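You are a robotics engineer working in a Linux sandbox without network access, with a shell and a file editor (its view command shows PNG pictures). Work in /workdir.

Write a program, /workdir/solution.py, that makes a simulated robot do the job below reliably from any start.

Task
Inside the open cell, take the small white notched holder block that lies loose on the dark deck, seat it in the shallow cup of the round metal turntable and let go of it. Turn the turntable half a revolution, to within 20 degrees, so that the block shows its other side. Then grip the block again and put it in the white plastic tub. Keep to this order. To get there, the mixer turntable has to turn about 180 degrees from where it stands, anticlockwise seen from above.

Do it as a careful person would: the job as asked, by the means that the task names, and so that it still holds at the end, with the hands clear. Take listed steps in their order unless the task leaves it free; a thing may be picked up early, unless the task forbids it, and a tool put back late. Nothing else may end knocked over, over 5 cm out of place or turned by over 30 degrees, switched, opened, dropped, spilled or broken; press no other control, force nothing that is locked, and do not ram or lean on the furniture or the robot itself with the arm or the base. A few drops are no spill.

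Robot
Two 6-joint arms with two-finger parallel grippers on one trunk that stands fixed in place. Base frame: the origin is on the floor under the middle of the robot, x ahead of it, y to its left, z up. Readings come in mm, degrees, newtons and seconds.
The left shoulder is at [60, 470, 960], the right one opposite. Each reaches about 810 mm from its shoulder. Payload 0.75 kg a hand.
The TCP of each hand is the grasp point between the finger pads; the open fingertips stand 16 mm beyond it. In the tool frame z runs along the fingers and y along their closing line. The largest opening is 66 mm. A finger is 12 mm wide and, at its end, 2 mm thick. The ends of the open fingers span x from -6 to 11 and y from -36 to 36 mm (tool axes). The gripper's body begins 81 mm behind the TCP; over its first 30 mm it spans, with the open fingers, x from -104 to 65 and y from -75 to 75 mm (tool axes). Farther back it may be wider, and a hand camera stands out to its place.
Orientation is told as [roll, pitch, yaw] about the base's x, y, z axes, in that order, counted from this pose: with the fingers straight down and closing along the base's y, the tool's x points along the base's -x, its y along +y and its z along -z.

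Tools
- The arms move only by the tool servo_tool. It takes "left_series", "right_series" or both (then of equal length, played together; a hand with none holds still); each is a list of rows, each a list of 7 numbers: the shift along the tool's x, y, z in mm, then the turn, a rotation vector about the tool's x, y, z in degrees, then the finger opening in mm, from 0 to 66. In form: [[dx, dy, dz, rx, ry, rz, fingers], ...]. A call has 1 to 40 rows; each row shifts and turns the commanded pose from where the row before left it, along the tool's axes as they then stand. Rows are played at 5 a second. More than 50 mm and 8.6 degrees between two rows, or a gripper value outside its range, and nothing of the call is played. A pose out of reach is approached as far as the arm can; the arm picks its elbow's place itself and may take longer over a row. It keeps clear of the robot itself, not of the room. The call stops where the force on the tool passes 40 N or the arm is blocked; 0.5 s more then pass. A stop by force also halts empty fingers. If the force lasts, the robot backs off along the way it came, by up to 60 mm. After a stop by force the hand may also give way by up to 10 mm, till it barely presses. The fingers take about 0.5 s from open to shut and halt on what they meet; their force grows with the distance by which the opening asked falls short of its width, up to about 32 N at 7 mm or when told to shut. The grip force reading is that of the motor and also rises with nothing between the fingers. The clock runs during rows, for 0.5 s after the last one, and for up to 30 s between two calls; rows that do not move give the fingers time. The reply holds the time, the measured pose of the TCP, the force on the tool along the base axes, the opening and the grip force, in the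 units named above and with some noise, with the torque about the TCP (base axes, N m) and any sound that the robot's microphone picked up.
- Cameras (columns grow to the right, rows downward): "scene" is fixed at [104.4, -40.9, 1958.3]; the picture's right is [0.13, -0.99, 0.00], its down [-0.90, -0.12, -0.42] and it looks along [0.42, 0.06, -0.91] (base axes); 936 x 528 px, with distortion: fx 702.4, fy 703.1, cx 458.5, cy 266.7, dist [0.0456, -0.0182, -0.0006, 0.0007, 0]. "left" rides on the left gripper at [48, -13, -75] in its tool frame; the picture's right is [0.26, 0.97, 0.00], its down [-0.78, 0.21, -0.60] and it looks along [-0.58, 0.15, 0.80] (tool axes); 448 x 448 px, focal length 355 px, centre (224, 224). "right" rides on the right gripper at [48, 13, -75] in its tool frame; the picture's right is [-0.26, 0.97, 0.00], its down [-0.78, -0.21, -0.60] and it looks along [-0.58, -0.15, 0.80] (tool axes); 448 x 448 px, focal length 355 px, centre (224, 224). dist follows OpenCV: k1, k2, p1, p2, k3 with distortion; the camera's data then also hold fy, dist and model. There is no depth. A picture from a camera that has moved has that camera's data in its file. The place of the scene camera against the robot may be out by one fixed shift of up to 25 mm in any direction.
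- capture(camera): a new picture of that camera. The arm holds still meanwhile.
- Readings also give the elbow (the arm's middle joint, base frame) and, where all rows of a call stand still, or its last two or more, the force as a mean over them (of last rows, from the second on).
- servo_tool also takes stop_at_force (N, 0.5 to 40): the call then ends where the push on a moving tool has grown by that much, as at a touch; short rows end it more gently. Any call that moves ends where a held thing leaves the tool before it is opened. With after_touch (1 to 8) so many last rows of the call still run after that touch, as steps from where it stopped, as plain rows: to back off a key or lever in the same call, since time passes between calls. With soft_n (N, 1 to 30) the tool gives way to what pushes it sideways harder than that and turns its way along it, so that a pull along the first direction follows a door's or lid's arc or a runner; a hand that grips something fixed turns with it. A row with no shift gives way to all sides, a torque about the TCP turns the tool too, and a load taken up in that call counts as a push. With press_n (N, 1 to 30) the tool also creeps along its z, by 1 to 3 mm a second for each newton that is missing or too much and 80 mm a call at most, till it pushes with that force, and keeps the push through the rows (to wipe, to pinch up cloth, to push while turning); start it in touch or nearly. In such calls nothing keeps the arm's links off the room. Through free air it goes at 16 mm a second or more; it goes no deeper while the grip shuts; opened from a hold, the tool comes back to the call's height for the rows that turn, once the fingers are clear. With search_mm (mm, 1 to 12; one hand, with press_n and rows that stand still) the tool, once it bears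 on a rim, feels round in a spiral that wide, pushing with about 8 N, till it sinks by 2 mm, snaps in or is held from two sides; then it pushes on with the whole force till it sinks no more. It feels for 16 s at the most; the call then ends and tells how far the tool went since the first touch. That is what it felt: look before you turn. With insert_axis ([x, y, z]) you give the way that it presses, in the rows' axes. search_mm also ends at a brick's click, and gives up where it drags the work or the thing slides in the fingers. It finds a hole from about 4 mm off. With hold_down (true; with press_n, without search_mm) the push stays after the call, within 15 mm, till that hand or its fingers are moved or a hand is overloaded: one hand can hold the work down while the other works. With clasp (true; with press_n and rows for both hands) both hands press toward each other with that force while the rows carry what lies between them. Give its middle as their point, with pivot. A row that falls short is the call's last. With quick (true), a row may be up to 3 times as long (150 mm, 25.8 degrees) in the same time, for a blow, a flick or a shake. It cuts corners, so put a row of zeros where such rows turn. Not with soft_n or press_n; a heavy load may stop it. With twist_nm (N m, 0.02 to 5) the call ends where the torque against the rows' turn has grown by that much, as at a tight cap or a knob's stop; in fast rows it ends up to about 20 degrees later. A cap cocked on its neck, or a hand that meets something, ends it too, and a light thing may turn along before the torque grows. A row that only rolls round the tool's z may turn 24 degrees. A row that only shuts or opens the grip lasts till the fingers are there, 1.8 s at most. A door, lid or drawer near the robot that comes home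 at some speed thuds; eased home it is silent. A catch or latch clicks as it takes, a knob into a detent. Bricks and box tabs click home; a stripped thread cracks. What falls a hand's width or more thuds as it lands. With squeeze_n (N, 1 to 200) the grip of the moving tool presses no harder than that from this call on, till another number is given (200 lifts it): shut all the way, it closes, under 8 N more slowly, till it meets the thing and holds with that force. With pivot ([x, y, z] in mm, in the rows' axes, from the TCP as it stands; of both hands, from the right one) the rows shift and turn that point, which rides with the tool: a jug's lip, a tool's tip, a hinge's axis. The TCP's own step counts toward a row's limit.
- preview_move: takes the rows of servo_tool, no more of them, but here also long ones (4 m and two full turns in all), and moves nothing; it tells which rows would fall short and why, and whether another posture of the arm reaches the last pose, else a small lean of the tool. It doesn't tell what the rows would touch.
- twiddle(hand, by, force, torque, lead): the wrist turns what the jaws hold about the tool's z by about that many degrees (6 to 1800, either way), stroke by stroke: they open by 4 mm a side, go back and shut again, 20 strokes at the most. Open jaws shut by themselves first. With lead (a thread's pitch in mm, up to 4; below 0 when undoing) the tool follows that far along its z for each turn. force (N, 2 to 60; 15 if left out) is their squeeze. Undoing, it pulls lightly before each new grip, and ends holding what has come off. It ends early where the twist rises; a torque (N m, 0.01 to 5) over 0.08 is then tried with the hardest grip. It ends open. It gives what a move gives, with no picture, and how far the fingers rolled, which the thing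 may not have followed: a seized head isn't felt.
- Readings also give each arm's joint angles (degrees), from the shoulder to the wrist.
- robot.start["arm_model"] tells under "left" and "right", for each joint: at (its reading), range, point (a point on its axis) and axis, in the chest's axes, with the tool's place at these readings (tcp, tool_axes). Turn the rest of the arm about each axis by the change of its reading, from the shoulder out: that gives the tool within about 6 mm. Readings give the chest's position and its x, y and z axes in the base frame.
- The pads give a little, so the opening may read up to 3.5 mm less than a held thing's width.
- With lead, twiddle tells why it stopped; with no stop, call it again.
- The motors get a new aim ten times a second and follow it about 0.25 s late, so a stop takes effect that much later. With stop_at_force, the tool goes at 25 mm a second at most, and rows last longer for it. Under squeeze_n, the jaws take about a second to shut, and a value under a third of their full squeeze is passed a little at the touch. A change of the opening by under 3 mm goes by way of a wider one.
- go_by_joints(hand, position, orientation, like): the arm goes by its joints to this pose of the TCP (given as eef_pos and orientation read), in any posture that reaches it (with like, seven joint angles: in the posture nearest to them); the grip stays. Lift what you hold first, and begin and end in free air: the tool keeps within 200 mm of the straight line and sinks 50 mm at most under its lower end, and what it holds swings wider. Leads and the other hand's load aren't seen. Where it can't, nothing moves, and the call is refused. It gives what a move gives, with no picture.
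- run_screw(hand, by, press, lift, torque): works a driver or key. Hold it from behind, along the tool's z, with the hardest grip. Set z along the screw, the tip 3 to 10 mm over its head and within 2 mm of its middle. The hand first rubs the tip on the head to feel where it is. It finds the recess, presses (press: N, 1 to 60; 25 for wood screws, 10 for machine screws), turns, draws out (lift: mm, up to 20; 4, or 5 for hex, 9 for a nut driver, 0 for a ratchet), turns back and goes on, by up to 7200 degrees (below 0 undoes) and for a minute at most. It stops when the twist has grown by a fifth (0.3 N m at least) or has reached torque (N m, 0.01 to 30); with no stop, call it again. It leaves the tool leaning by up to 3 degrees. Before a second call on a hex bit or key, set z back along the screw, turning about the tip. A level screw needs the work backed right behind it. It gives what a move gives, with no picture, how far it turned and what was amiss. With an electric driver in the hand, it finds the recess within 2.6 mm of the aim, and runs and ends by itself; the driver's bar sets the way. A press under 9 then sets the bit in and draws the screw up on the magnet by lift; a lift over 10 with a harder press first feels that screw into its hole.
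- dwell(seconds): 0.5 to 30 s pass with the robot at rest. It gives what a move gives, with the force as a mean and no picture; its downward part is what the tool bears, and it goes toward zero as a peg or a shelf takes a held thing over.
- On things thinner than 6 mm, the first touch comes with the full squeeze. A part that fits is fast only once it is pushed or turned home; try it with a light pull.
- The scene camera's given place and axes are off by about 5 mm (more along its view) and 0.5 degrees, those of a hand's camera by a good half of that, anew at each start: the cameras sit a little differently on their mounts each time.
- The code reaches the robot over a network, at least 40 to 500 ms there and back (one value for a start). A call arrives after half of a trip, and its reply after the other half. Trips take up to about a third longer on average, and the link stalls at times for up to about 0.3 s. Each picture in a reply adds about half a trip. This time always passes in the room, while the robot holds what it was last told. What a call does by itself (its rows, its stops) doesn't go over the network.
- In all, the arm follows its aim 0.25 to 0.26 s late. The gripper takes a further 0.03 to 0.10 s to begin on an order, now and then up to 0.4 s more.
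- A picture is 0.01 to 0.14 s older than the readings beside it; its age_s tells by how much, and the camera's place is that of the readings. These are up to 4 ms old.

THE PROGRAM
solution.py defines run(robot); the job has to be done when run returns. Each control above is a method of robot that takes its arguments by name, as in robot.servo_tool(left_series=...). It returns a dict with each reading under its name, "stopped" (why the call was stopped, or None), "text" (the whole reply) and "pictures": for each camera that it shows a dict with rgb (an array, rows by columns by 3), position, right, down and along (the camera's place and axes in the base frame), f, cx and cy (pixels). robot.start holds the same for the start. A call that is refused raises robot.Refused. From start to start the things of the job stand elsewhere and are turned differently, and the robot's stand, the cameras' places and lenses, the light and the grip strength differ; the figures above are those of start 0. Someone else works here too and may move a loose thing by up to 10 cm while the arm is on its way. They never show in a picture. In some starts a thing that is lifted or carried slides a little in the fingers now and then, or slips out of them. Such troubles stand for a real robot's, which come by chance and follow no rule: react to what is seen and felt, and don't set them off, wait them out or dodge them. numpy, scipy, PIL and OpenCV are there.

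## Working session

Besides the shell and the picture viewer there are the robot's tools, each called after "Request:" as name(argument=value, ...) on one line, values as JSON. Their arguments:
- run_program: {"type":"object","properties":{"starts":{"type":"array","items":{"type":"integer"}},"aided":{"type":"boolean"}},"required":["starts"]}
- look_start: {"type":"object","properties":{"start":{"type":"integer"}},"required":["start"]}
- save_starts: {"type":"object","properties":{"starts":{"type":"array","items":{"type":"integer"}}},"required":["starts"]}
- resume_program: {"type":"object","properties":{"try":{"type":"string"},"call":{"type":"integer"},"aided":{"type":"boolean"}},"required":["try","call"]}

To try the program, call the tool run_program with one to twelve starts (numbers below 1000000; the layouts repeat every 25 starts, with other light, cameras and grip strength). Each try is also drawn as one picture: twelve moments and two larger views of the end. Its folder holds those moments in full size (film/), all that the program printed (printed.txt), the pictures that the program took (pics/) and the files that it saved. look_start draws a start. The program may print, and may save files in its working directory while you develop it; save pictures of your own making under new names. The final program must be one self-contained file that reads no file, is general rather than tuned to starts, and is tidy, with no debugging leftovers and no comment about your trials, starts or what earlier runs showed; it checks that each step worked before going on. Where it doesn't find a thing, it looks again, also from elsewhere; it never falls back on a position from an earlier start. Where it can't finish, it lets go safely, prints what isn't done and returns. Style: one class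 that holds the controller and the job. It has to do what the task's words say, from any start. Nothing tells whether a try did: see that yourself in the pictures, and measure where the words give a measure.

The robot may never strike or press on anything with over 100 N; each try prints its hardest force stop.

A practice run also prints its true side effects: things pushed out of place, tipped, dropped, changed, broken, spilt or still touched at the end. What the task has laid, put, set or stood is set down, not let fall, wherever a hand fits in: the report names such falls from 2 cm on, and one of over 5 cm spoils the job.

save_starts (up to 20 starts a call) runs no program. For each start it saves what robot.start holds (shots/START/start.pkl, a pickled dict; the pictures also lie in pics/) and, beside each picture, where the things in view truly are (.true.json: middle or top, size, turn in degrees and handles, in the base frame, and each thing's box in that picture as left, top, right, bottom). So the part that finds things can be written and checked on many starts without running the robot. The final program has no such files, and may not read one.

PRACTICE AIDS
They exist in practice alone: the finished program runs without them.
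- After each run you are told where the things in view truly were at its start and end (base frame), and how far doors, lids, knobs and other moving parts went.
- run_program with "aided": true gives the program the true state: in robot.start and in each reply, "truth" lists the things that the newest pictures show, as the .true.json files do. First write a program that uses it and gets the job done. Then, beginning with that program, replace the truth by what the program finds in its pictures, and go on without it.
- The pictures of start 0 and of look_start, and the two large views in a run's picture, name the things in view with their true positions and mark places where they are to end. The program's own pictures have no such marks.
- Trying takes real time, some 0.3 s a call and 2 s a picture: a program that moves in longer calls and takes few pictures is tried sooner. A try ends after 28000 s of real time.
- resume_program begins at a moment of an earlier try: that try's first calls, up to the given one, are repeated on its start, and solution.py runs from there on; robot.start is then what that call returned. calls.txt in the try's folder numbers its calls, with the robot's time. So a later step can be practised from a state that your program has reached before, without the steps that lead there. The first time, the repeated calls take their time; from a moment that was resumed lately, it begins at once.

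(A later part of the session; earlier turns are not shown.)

View /workdir/runs/027_start222/film.png

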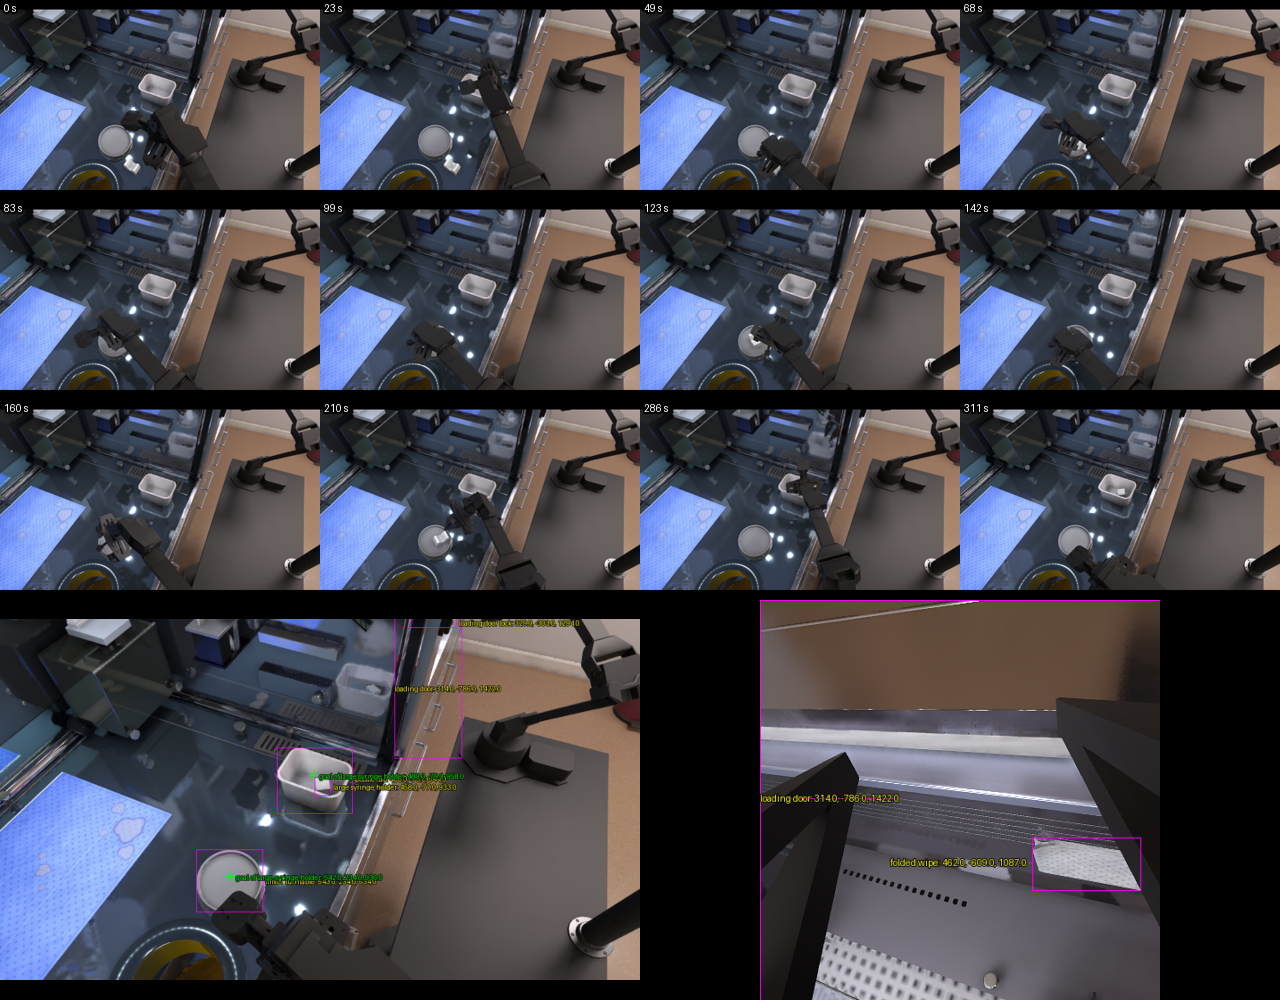

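View /workdir/runs/027_start223/film.png

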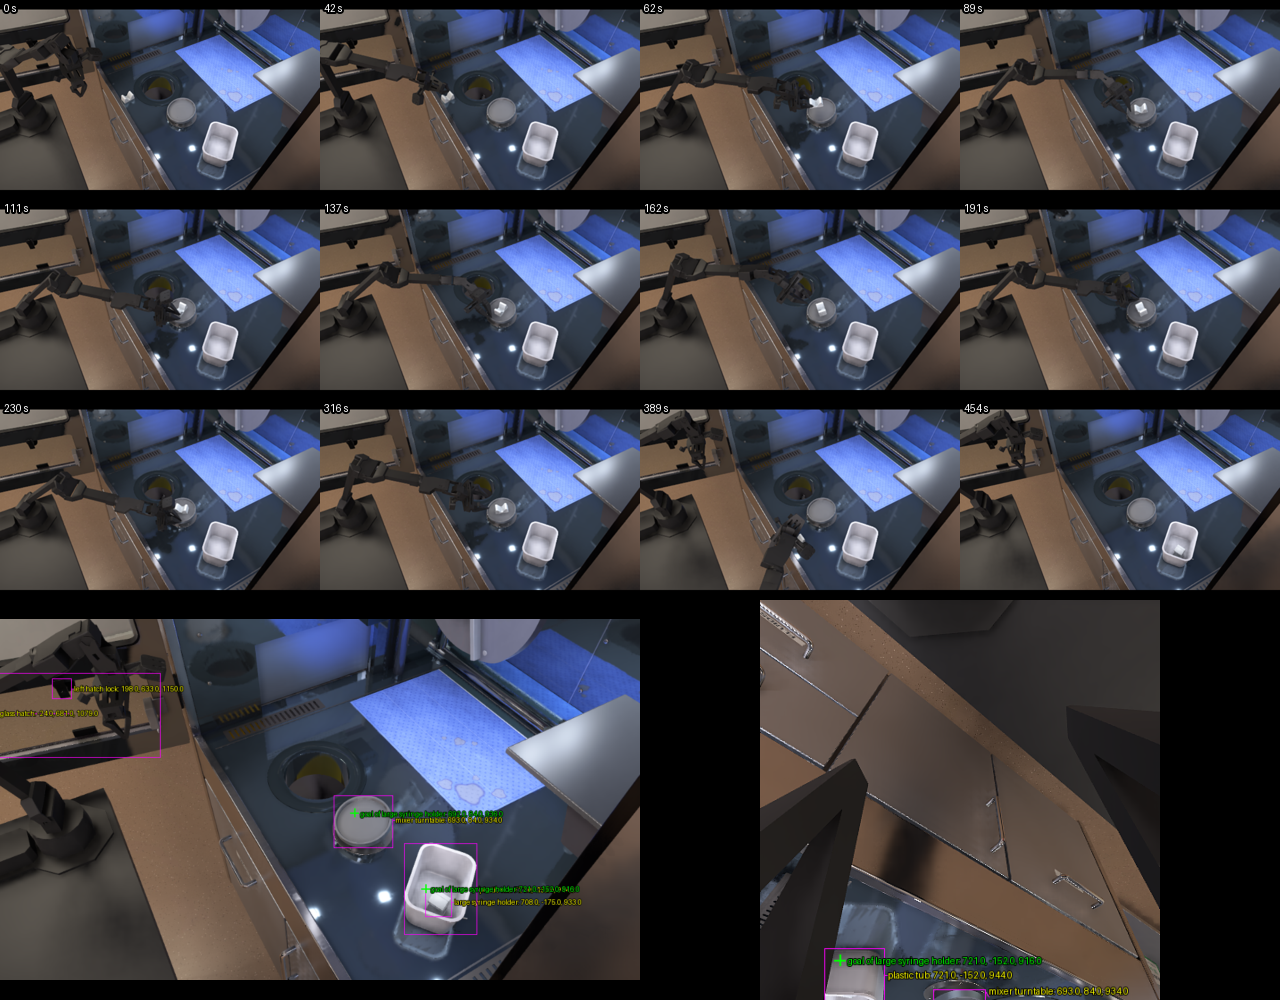

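Request:
run_program(starts=[224,238,244,246,248,249,227,229,232,235,237,242])

```text
start 224: the program ran to its end; ended at 299 s after 94 calls; force stops 0; side effects: none; picture: runs/028_start224/film.png
truly, at the start (base frame, mm): large syringe holder middle [501.0, 248.0, 916.0], turned 43.0 degrees; mixer cup top [592.0, 184.0, 936.0], turned -90.0 degrees; mixer turntable middle [593.0, 184.0, 934.0], turned to -0.0 degrees (shut 0.0, open 360.0); plastic tub middle [483.0, -48.0, 944.0], turned -138.0 degrees; folded wipe middle [512.0, -659.0, 1087.0], its own corners [[474.0, -609.0, 1085.0], [472.0, -611.0, 1086.0], [472.0, -613.0, 1086.0], [475.0, -611.0, 1087.0]], 27% lying open; bottle holder middle [545.0, -662.0, 1270.0], turned -90.0 degrees; loading door lock middle [379.0, -353.0, 1294.0], turned to 90.0 degrees (shut 0.0, open 90.0); loading door middle [364.0, -836.0, 1422.0], turned to 0.0 degrees (shut 0.0, open 100.0); loading door handle middle [347.0, -352.0, 1370.0], turned to 0.0 degrees (shut 0.0, open 90.0)
truly, at the end (base frame, mm): large syringe holder middle [486.0, -44.0, 933.0], turned -49.0 degrees; mixer cup top [592.0, 184.0, 936.0], turned 91.0 degrees; mixer turntable middle [593.0, 184.0, 934.0], turned to 181.1 degrees (shut 0.0, open 360.0); plastic tub middle [483.0, -48.0, 944.0], turned -138.0 degrees; folded wipe middle [512.0, -659.0, 1087.0], its own corners [[474.0, -609.0, 1085.0], [472.0, -611.0, 1086.0], [472.0, -613.0, 1086.0], [475.0, -611.0, 1087.0]], 27% lying open; bottle holder middle [545.0, -662.0, 1270.0], turned -90.0 degrees; loading door lock middle [379.0, -353.0, 1294.0], turned to 90.0 degrees (shut 0.0, open 90.0); loading door middle [364.0, -836.0, 1422.0], turned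 to 0.0 degrees (shut 0.0, open 100.0); loading door handle middle [347.0, -352.0, 1370.0], turned to 0.0 degrees (shut 0.0, open 90.0)
truly, parts that move: mixer turntable turns from 0 (shut) to 360 (open) degrees: -0 at the start, -0 to 181.1 on the way, 181.1 at the end; loading door lock turns from 0 (shut) to 90 (open) degrees: 90 at the start, 90 to 90 on the way, 90 at the end; loading door turns from 0 (shut) to 100 (open) degrees: 0 at the start, 0 to 0 on the way, 0 at the end; loading door handle turns from 0 (shut) to 90 (open) degrees: 0 at the start, 0 to 0 on the way, 0 at the end
Done: find the turntable and the tub.
Trying again: the block is not where it was.
Done: seat the block in the cup.
The turntable has turned by 91 degrees.
The turntable has turned by 181 degrees.
Done: turn the turntable by half a revolution.
Done: put the block in the tub.

start 238: the program ran to its end; ended at 493 s after 139 calls; force stops 0; side effects: none; picture: runs/028_start238/film.png
truly, at the start (base frame, mm): large syringe holder middle [419.0, 203.0, 916.0], turned 59.0 degrees; mixer cup top [592.0, 184.0, 936.0], turned -90.0 degrees; mixer turntable middle [593.0, 184.0, 934.0], turned to -0.0 degrees (shut 0.0, open 360.0); plastic tub middle [703.0, -120.0, 944.0], turned -68.0 degrees; folded wipe middle [512.0, -659.0, 1087.0], its own corners [[474.0, -609.0, 1085.0], [472.0, -611.0, 1086.0], [472.0, -613.0, 1086.0], [475.0, -611.0, 1087.0]], 27% lying open; loading door lock middle [379.0, -353.0, 1294.0], turned to 90.0 degrees (shut 0.0, open 90.0); loading door middle [364.0, -836.0, 1422.0], turned to 0.0 degrees (shut 0.0, open 100.0); loading door handle middle [347.0, -352.0, 1370.0], turned to 0.0 degrees (shut 0.0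, open 90.0)
truly, at the end (base frame, mm): large syringe holder middle [677.0, -103.0, 933.0], turned 18.0 degrees; mixer cup top [592.0, 184.0, 936.0], turned 90.0 degrees; mixer turntable middle [593.0, 184.0, 934.0], turned to 179.9 degrees (shut 0.0, open 360.0); plastic tub middle [703.0, -120.0, 944.0], turned -68.0 degrees; loading door lock middle [379.0, -353.0, 1294.0], turned to 90.0 degrees (shut 0.0, open 90.0); loading door handle middle [347.0, -352.0, 1370.0], turned to 0.0 degrees (shut 0.0, open 90.0)
truly, parts that move: mixer turntable turns from 0 (shut) to 360 (open) degrees: -0 at the start, -0 to 179.9 on the way, 179.9 at the end; loading door lock turns from 0 (shut) to 90 (open) degrees: 90 at the start, 90 to 90 on the way, 90 at the end; loading door turns from 0 (shut) to 100 (open) degrees: 0 at the start, 0 to 0 on the way, 0 at the end; loading door handle turns from 0 (shut) to 90 (open) degrees: 0 at the start, 0 to 0 on the way, 0 at the end
Done: find the turntable and the tub.
Trying again: the block is not where it was.
Trying again: the block is not where it was.
Trying again: the block has slipped out of the fingers.
Done: seat the block in the cup.
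The turntable has turned by 87 degrees.
The turntable has turned by 179 degrees.
Done: turn the turntable by half a revolution.
Done: put the block in the tub.

start 244: the program ran to its end; ended at 252 s after 81 calls; force stops 0; side effects: none; picture: runs/028_start244/film.png
truly, at the start (base frame, mm): large syringe holder middle [436.0, 283.0, 916.0], turned -72.0 degrees; mixer cup top [592.0, 184.0, 936.0], turned -90.0 degrees; mixer turntable middle [593.0, 184.0, 934.0], turned to -0.0 degrees (shut 0.0, open 360.0); plastic tub middle [559.0, 15.0, 944.0], turned 98.0 degrees; folded wipe middle [512.0, -659.0, 1087.0], its own corners [[474.0, -609.0, 1085.0], [472.0, -611.0, 1086.0], [472.0, -613.0, 1086.0], [475.0, -611.0, 1087.0]], 27% lying open; loading door lock middle [379.0, -353.0, 1294.0], turned to 90.0 degrees (shut 0.0, open 90.0); loading door middle [364.0, -836.0, 1422.0], turned to 0.0 degrees (shut 0.0, open 100.0); loading door handle middle [347.0, -352.0, 1370.0], turned to 0.0 degrees (shut 0.0, open 90.0)
truly, at the end (base frame, mm): large syringe holder middle [560.0, 45.0, 933.0], turned -40.0 degrees; mixer cup top [592.0, 184.0, 936.0], turned 87.0 degrees; mixer turntable middle [593.0, 184.0, 934.0], turned to 177.3 degrees (shut 0.0, open 360.0); plastic tub middle [558.0, 15.0, 944.0], turned 98.0 degrees; folded wipe middle [512.0, -659.0, 1087.0], its own corners [[474.0, -609.0, 1085.0], [472.0, -611.0, 1086.0], [472.0, -613.0, 1086.0], [475.0, -611.0, 1087.0]], 27% lying open; loading door lock middle [379.0, -353.0, 1294.0], turned to 90.0 degrees (shut 0.0, open 90.0); loading door middle [364.0, -836.0, 1422.0], turned to 0.0 degrees (shut 0.0, open 100.0); loading door handle middle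 [347.0, -352.0, 1370.0], turned to 0.0 degrees (shut 0.0, open 90.0)
truly, parts that move: mixer turntable turns from 0 (shut) to 360 (open) degrees: -0 at the start, -0.1 to 177.3 on the way, 177.3 at the end; loading door lock turns from 0 (shut) to 90 (open) degrees: 90 at the start, 90 to 90 on the way, 90 at the end; loading door turns from 0 (shut) to 100 (open) degrees: 0 at the start, 0 to 0 on the way, 0 at the end; loading door handle turns from 0 (shut) to 90 (open) degrees: 0 at the start, 0 to 0 on the way, 0 at the end
Done: find the turntable and the tub.
Done: seat the block in the cup.
The turntable has turned by 88 degrees.
The turntable has turned by 177 degrees.
Done: turn the turntable by half a revolution.
Done: put the block in the tub.

start 246: the program ran to its end; ended at 247 s after 79 calls; force stops 0; side effects: none; picture: runs/028_start246/film.png
truly, at the start (base frame, mm): large syringe holder middle [435.0, 209.0, 916.0], turned 175.0 degrees; mixer cup top [542.0, 184.0, 936.0], turned -90.0 degrees; mixer turntable middle [543.0, 184.0, 934.0], turned to -0.0 degrees (shut 0.0, open 360.0); plastic tub middle [504.0, 41.0, 944.0], turned -180.0 degrees; folded wipe middle [462.0, -659.0, 1087.0], its own corners [[424.0, -609.0, 1085.0], [422.0, -611.0, 1086.0], [422.0, -613.0, 1086.0], [425.0, -611.0, 1087.0]], 27% lying open; loading door middle [314.0, -836.0, 1422.0], turned to 0.0 degrees (shut 0.0, open 100.0)
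truly, at the end (base frame, mm): large syringe holder middle [527.0, 32.0, 920.0], turned 52.0 degrees; mixer cup top [542.0, 184.0, 936.0], turned 94.0 degrees; mixer turntable middle [543.0, 184.0, 934.0], turned to 184.8 degrees (shut 0.0, open 360.0); plastic tub middle [505.0, 42.0, 944.0], turned 180.0 degrees; folded wipe middle [462.0, -659.0, 1087.0], its own corners [[424.0, -609.0, 1085.0], [422.0, -611.0, 1086.0], [422.0, -613.0, 1086.0], [425.0, -611.0, 1087.0]], 27% lying open; loading door middle [314.0, -836.0, 1422.0], turned to 0.0 degrees (shut 0.0, open 100.0)
truly, parts that move: mixer turntable turns from 0 (shut) to 360 (open) degrees: -0 at the start, -0 to 185.1 on the way, 184.8 at the end; loading door turns from 0 (shut) to 100 (open) degrees: 0 at the start, 0 to 0 on the way, 0 at the end
Done: find the turntable and the tub.
Done: seat the block in the cup.
The turntable has turned by 95 degrees.
The turntable has turned by 184 degrees.
Done: turn the turntable by half a revolution.
Done: put the block in the tub.

start 248: the program ran to its end; ended at 476 s after 172 calls; force stops 0; side effects: none; picture: runs/028_start248/film.png
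truly, at the start (base frame, mm): large syringe holder middle [512.0, 304.0, 916.0], turned -172.0 degrees; mixer cup top [692.0, 84.0, 936.0], turned -90.0 degrees; mixer turntable middle [693.0, 84.0, 934.0], turned to -0.0 degrees (shut 0.0, open 360.0); plastic tub middle [721.0, -153.0, 944.0], turned -143.0 degrees; loading door lock middle [479.0, -453.0, 1294.0], turned to 90.0 degrees (shut 0.0, open 90.0); loading door handle middle [447.0, -452.0, 1370.0], turned to 0.0 degrees (shut 0.0, open 90.0)
truly, at the end (base frame, mm): large syringe holder middle [707.0, -171.0, 933.0], turned 29.0 degrees; mixer cup top [692.0, 84.0, 936.0], turned 87.0 degrees; mixer turntable middle [693.0, 84.0, 934.0], turned to 177.2 degrees (shut 0.0, open 360.0); plastic tub middle [721.0, -153.0, 944.0], turned -142.0 degrees; loading door lock middle [479.0, -453.0, 1294.0], turned to 90.0 degrees (shut 0.0, open 90.0); loading door handle middle [447.0, -452.0, 1370.0], turned to 0.0 degrees (shut 0.0, open 90.0)
truly, parts that move: mixer turntable turns from 0 (shut) to 360 (open) degrees: -0 at the start, -0.6 to 177.2 on the way, 177.2 at the end; loading door lock turns from 0 (shut) to 90 (open) degrees: 90 at the start, 90 to 90 on the way, 90 at the end; loading door handle turns from 0 (shut) to 90 (open) degrees: 0 at the start, 0 to 0 on the way, 0 at the end
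Done: find the turntable and the tub.
Trying again: the block has slipped out of the fingers.
Done: seat the block in the cup.
The turntable has turned by 47 degrees.
The turntable has turned by 97 degrees.
The turntable has turned by 149 degrees.
The turntable has turned by 177 degrees.
Done: turn the turntable by half a revolution.
Done: put the block in the tub.

start 249: the program ran to its end; ended at 296 s after 94 calls; force stops 0; side effects: none; picture: runs/028_start249/film.png
truly, at the start (base frame, mm): large syringe holder middle [501.0, 248.0, 916.0], turned 43.0 degrees; mixer cup top [592.0, 184.0, 936.0], turned -90.0 degrees; mixer turntable middle [593.0, 184.0, 934.0], turned to -0.0 degrees (shut 0.0, open 360.0); plastic tub middle [483.0, -48.0, 944.0], turned -138.0 degrees; folded wipe middle [512.0, -659.0, 1087.0], its own corners [[474.0, -609.0, 1085.0], [472.0, -611.0, 1086.0], [472.0, -613.0, 1086.0], [475.0, -611.0, 1087.0]], 27% lying open; loading door lock middle [379.0, -353.0, 1294.0], turned to 90.0 degrees (shut 0.0, open 90.0); loading door middle [364.0, -836.0, 1422.0], turned to 0.0 degrees (shut 0.0, open 100.0)
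truly, at the end (base frame, mm): large syringe holder middle [488.0, -56.0, 933.0], turned 135.0 degrees; mixer cup top [592.0, 184.0, 936.0], turned 91.0 degrees; mixer turntable middle [593.0, 184.0, 934.0], turned to 181.4 degrees (shut 0.0, open 360.0); plastic tub middle [483.0, -48.0, 944.0], turned -138.0 degrees; folded wipe middle [512.0, -659.0, 1087.0], its own corners [[474.0, -609.0, 1085.0], [472.0, -611.0, 1086.0], [472.0, -613.0, 1086.0], [475.0, -611.0, 1087.0]], 27% lying open; loading door lock middle [379.0, -353.0, 1294.0], turned to 90.0 degrees (shut 0.0, open 90.0); loading door middle [364.0, -836.0, 1422.0], turned to 0.0 degrees (shut 0.0, open 100.0)
truly, parts that move: mixer turntable turns from 0 (shut) to 360 (open) degrees: -0 at the start, -0 to 181.4 on the way, 181.4 at the end; loading door lock turns from 0 (shut) to 90 (open) degrees: 90 at the start, 90 to 90 on the way, 90 at the end; loading door turns from 0 (shut) to 100 (open) degrees: 0 at the start, 0 to 0 on the way, 0 at the end
Done: find the turntable and the tub.
Trying again: the block has slipped out of the fingers.
Done: seat the block in the cup.
The turntable has turned by 91 degrees.
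The turntable has turned by 181 degrees.
Done: turn the turntable by half a revolution.
Done: put the block in the tub.

start 227: the program ran to its end; ended at 372 s after 108 calls; force stops 0; side effects: none; picture: runs/028_start227/film.png
truly, at the start (base frame, mm): large syringe holder middle [437.0, 194.0, 916.0], turned 55.0 degrees; mixer cup top [592.0, 184.0, 936.0], turned -90.0 degrees; mixer turntable middle [593.0, 184.0, 934.0], turned to -0.0 degrees (shut 0.0, open 360.0); plastic tub middle [570.0, -161.0, 944.0], turned 161.0 degrees; folded wipe middle [512.0, -659.0, 1087.0], its own corners [[474.0, -609.0, 1085.0], [472.0, -611.0, 1086.0], [472.0, -613.0, 1086.0], [475.0, -611.0, 1087.0]], 27% lying open; loading door lock middle [379.0, -353.0, 1294.0], turned to 90.0 degrees (shut 0.0, open 90.0); loading door middle [364.0, -836.0, 1422.0], turned to 0.0 degrees (shut 0.0, open 100.0); loading door handle middle [347.0, -352.0, 1370.0], turned to 0.0 degrees (shut 0.0, open 90.0)
truly, at the end (base frame, mm): large syringe holder middle [599.0, -164.0, 920.0], turned -57.0 degrees; mixer cup top [592.0, 184.0, 936.0], turned 86.0 degrees; mixer turntable middle [593.0, 184.0, 934.0], turned to 176.2 degrees (shut 0.0, open 360.0); plastic tub middle [571.0, -161.0, 944.0], turned 161.0 degrees; loading door lock middle [379.0, -353.0, 1294.0], turned to 90.0 degrees (shut 0.0, open 90.0); loading door handle middle [347.0, -352.0, 1370.0], turned to 0.0 degrees (shut 0.0, open 90.0)
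truly, parts that move: mixer turntable turns from 0 (shut) to 360 (open) degrees: -0 at the start, -0.7 to 176.2 on the way, 176.2 at the end; loading door lock turns from 0 (shut) to 90 (open) degrees: 90 at the start, 90 to 90 on the way, 90 at the end; loading door turns from 0 (shut) to 100 (open) degrees: 0 at the start, 0 to 0 on the way, 0 at the end; loading door handle turns from 0 (shut) to 90 (open) degrees: 0 at the start, 0 to 0 on the way, 0 at the end
Done: find the turntable and the tub.
Done: seat the block in the cup.
The turntable has turned by 86 degrees.
The turntable has turned by 176 degrees.
Done: turn the turntable by half a revolution.
Done: put the block in the tub.

start 229: the program ran to its end; ended at 269 s after 83 calls; force stops 0; side effects: none; picture: runs/028_start229/film.png
truly, at the start (base frame, mm): large syringe holder middle [376.0, 222.0, 916.0], turned -6.0 degrees; mixer cup top [542.0, 134.0, 936.0], turned -90.0 degrees; mixer turntable middle [543.0, 134.0, 934.0], turned to -0.0 degrees (shut 0.0, open 360.0); plastic tub middle [511.0, -25.0, 944.0], turned 20.0 degrees; folded wipe middle [462.0, -709.0, 1087.0], its own corners [[424.0, -659.0, 1085.0], [422.0, -661.0, 1086.0], [422.0, -663.0, 1086.0], [425.0, -661.0, 1087.0]], 27% lying open; loading door middle [314.0, -886.0, 1422.0], turned to 0.0 degrees (shut 0.0, open 100.0)
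truly, at the end (base frame, mm): large syringe holder middle [501.0, -31.0, 933.0], turned -70.0 degrees; mixer cup top [542.0, 134.0, 936.0], turned 89.0 degrees; mixer turntable middle [543.0, 134.0, 934.0], turned to 178.9 degrees (shut 0.0, open 360.0); plastic tub middle [511.0, -25.0, 944.0], turned 20.0 degrees; folded wipe middle [462.0, -709.0, 1087.0], its own corners [[424.0, -659.0, 1085.0], [422.0, -661.0, 1086.0], [422.0, -663.0, 1086.0], [425.0, -661.0, 1087.0]], 27% lying open; loading door middle [314.0, -886.0, 1422.0], turned to 0.0 degrees (shut 0.0, open 100.0)
truly, parts that move: mixer turntable turns from 0 (shut) to 360 (open) degrees: -0 at the start, -1.1 to 179 on the way, 178.9 at the end; loading door turns from 0 (shut) to 100 (open) degrees: 0 at the start, 0 to 0 on the way, 0 at the end
Done: find the turntable and the tub.
Done: seat the block in the cup.
The turntable has turned by 88 degrees.
The turntable has turned by 179 degrees.
Done: turn the turntable by half a revolution.
Done: put the block in the tub.

start 232: the program ran to its end; ended at 394 s after 109 calls; force stops 0; side effects: none; picture: runs/028_start232/film.png
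truly, at the start (base frame, mm): large syringe holder middle [444.0, 159.0, 916.0], turned 41.0 degrees; mixer cup top [542.0, 134.0, 936.0], turned -90.0 degrees; mixer turntable middle [543.0, 134.0, 934.0], turned to -0.0 degrees (shut 0.0, open 360.0); plastic tub middle [497.0, -81.0, 944.0], turned -146.0 degrees; folded wipe middle [462.0, -709.0, 1087.0], its own corners [[424.0, -659.0, 1085.0], [422.0, -661.0, 1086.0], [422.0, -663.0, 1086.0], [425.0, -661.0, 1087.0]], 27% lying open; loading door middle [314.0, -886.0, 1422.0], turned to 0.0 degrees (shut 0.0, open 100.0)
truly, at the end (base frame, mm): large syringe holder middle [513.0, -69.0, 920.0], turned 116.0 degrees; mixer cup top [542.0, 134.0, 936.0], turned 86.0 degrees; mixer turntable middle [543.0, 134.0, 934.0], turned to 176.2 degrees (shut 0.0, open 360.0); plastic tub middle [498.0, -80.0, 944.0], turned -146.0 degrees
truly, parts that move: mixer turntable turns from 0 (shut) to 360 (open) degrees: -0 at the start, -0 to 176.2 on the way, 176.2 at the end; loading door turns from 0 (shut) to 100 (open) degrees: 0 at the start, 0 to 0 on the way, 0 at the end
Done: find the turntable and the tub.
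Done: seat the block in the cup.
The turntable has turned by 89 degrees.
The turntable has turned by 176 degrees.
Done: turn the turntable by half a revolution.
Done: put the block in the tub.

start 235: the program ran to its end; ended at 356 s after 111 calls; force stops 0; side effects: none; picture: runs/028_start235/film.png
truly, at the start (base frame, mm): large syringe holder middle [521.0, 201.0, 916.0], turned -32.0 degrees; mixer cup top [642.0, 134.0, 936.0], turned -90.0 degrees; mixer turntable middle [643.0, 134.0, 934.0], turned to -0.0 degrees (shut 0.0, open 360.0); plastic tub middle [662.0, -231.0, 944.0], turned -12.0 degrees; loading door lock middle [429.0, -403.0, 1294.0], turned to 90.0 degrees (shut 0.0, open 90.0); loading door handle middle [397.0, -402.0, 1370.0], turned to 0.0 degrees (shut 0.0, open 90.0); folded wipe middle [562.0, -709.0, 1087.0], its own corners [[524.0, -659.0, 1085.0], [522.0, -661.0, 1086.0], [522.0, -663.0, 1086.0], [525.0, -661.0, 1087.0]], 27% lying open; loading door middle [414.0, -886.0, 1422.0], turned to 0.0 degrees (shut 0.0, open 100.0)
truly, at the end (base frame, mm): large syringe holder middle [642.0, -216.0, 933.0], turned 6.0 degrees; mixer cup top [642.0, 134.0, 936.0], turned 89.0 degrees; mixer turntable middle [643.0, 134.0, 934.0], turned to 179.6 degrees (shut 0.0, open 360.0); plastic tub middle [662.0, -231.0, 944.0], turned -12.0 degrees; loading door lock middle [429.0, -403.0, 1294.0], turned to 90.0 degrees (shut 0.0, open 90.0); loading door handle middle [397.0, -402.0, 1370.0], turned to 0.0 degrees (shut 0.0, open 90.0)
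truly, parts that move: mixer turntable turns from 0 (shut) to 360 (open) degrees: -0 at the start, -0 to 179.6 on the way, 179.6 at the end; loading door lock turns from 0 (shut) to 90 (open) degrees: 90 at the start, 90 to 90 on the way, 90 at the end; loading door handle turns from 0 (shut) to 90 (open) degrees: 0 at the start, 0 to 0 on the way, 0 at the end; loading door turns from 0 (shut) to 100 (open) degrees: 0 at the start, 0 to 0 on the way, 0 at the end
Done: find the turntable and the tub.
Done: seat the block in the cup.
The turntable has turned by 89 degrees.
The turntable has turned by 179 degrees.
Done: turn the turntable by half a revolution.
Done: put the block in the tub.

start 237: the program ran to its end; ended at 354 s after 113 calls; force stops 0; side effects: none; picture: runs/028_start237/film.png
truly, at the start (base frame, mm): large syringe holder middle [484.0, 87.0, 916.0], turned 24.0 degrees; mixer cup top [592.0, 84.0, 936.0], turned -90.0 degrees; mixer turntable middle [593.0, 84.0, 934.0], turned to -0.0 degrees (shut 0.0, open 360.0); plastic tub middle [655.0, -58.0, 944.0], turned 98.0 degrees
truly, at the end (base frame, mm): large syringe holder middle [645.0, -53.0, 933.0], turned 15.0 degrees; mixer cup top [592.0, 84.0, 936.0], turned 90.0 degrees; mixer turntable middle [593.0, 84.0, 934.0], turned to 180.7 degrees (shut 0.0, open 360.0); plastic tub middle [655.0, -58.0, 944.0], turned 98.0 degrees
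truly, parts that move: mixer turntable turns from 0 (shut) to 360 (open) degrees: -0 at the start, -0 to 180.8 on the way, 180.7 at the end; left hatch lock turns from 0 (shut) to 90 (open) degrees: 0 at the start, 0 to 0 on the way, 0 at the end
Done: find the turntable and the tub.
Done: seat the block in the cup.
The turntable has turned by 91 degrees.
The turntable has turned by 181 degrees.
Done: turn the turntable by half a revolution.
Done: put the block in the tub.

start 242: the program ran to its end; ended at 389 s after 111 calls; force stops 0; side effects: none; picture: runs/028_start242/film.png
truly, at the start (base frame, mm): large syringe holder middle [472.0, 222.0, 916.0], turned -50.0 degrees; mixer cup top [592.0, 84.0, 936.0], turned -90.0 degrees; mixer turntable middle [593.0, 84.0, 934.0], turned to -0.0 degrees (shut 0.0, open 360.0); plastic tub middle [636.0, -102.0, 944.0], turned -161.0 degrees; loading door lock middle [379.0, -453.0, 1294.0], turned to 90.0 degrees (shut 0.0, open 90.0); loading door handle middle [347.0, -452.0, 1370.0], turned to 0.0 degrees (shut 0.0, open 90.0); folded wipe middle [512.0, -759.0, 1087.0], its own corners [[474.0, -709.0, 1085.0], [472.0, -711.0, 1086.0], [472.0, -713.0, 1086.0], [475.0, -711.0, 1087.0]], 27% lying open; loading door middle [364.0, -936.0, 1422.0], turned to 0.0 degrees (shut 0.0, open 100.0)
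truly, at the end (base frame, mm): large syringe holder middle [618.0, -109.0, 933.0], turned -138.0 degrees; mixer cup top [592.0, 84.0, 936.0], turned 90.0 degrees; mixer turntable middle [593.0, 84.0, 934.0], turned to 180.5 degrees (shut 0.0, open 360.0); plastic tub middle [636.0, -102.0, 944.0], turned -161.0 degrees; loading door lock middle [379.0, -453.0, 1294.0], turned to 90.0 degrees (shut 0.0, open 90.0); loading door handle middle [347.0, -452.0, 1370.0], turned to 0.0 degrees (shut 0.0, open 90.0)
truly, parts that move: mixer turntable turns from 0 (shut) to 360 (open) degrees: -0 at the start, -0 to 180.6 on the way, 180.5 at the end; loading door lock turns from 0 (shut) to 90 (open) degrees: 90 at the start, 90 to 90 on the way, 90 at the end; loading door handle turns from 0 (shut) to 90 (open) degrees: 0 at the start, 0 to 0 on the way, 0 at the end; loading door turns from 0 (shut) to 100 (open) degrees: 0 at the start, 0 to 0 on the way, 0 at the end
Done: find the turntable and the tub.
Done: seat the block in the cup.
The turntable has turned by 90 degrees.
The turntable has turned by 180 degrees.
Done: turn the turntable by half a revolution.
Done: put the block in the tub.
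```

```bash
cd /workdir; md5sum solution.py final_026.py; grep -n "^class \|^def \|^    class " solution.py; grep -n -i "start [0-9]\|trial\|todo\|debug\|earlier run" solution.py; grep -l "slipped" runs/02[678]_*/printed.txt
```

```text
f4402d4b604cf52d93d6d5012ae7f9c5  solution.py
f4402d4b604cf52d93d6d5012ae7f9c5  final_026.py
16:def frame(shift=(0, 0, 0), turn=(0, 0, 0)):
27:def spin(axis, angle):
38:def inverse(pose):
45:def carry(pose, points):
50:def step(start, end):
57:def norm(vectors):
61:def unit(vectors):
65:def wrap(angle, period=360):
69:class Job:
72:    class Setback(Exception):
75:    class Failed(Exception):
1397:def run(robot):
506:        """Changes of the belief in here are for trial only."""
720:            trial = pool + pull * random.uniform(0.3, 0.9, (count, 1)) * (random.random(pool.shape) < 0.85)
721:            trial = np.clip(trial, -1, 1)
722:            trial_costs = rate(trial)
723:            pool, costs = np.where((trial_costs < costs)[:, None], trial, pool), np.minimum(trial_costs, costs)
runs/027_start212/printed.txt
runs/027_start219/printed.txt
runs/027_start220/printed.txt
runs/027_start222/printed.txt
runs/028_start238/printed.txt
runs/028_start248/printed.txt
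runs/028_start249/printed.txt
```

View /workdir/runs/028_start238/film.png

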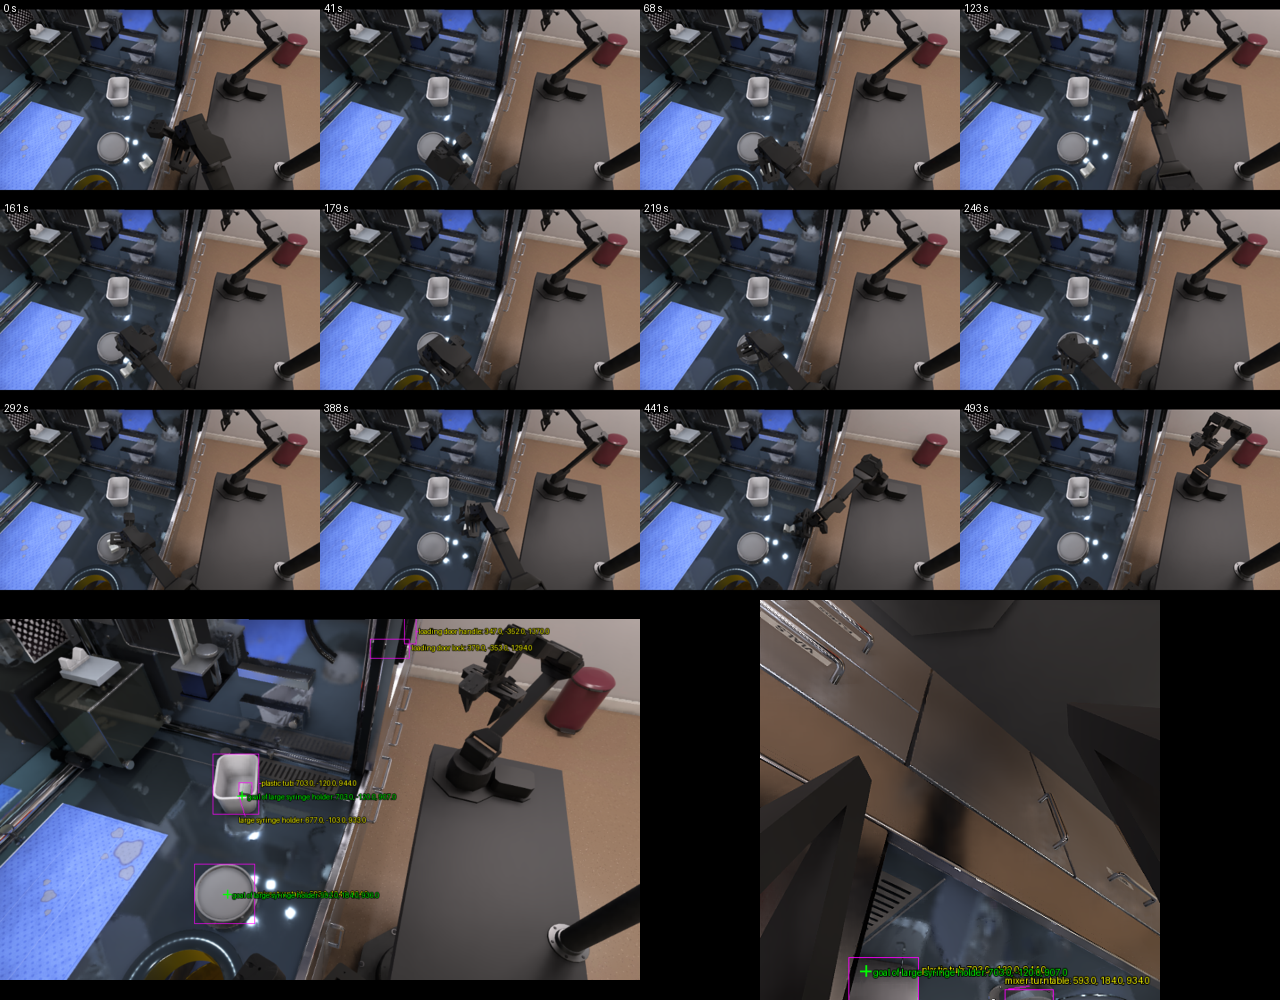

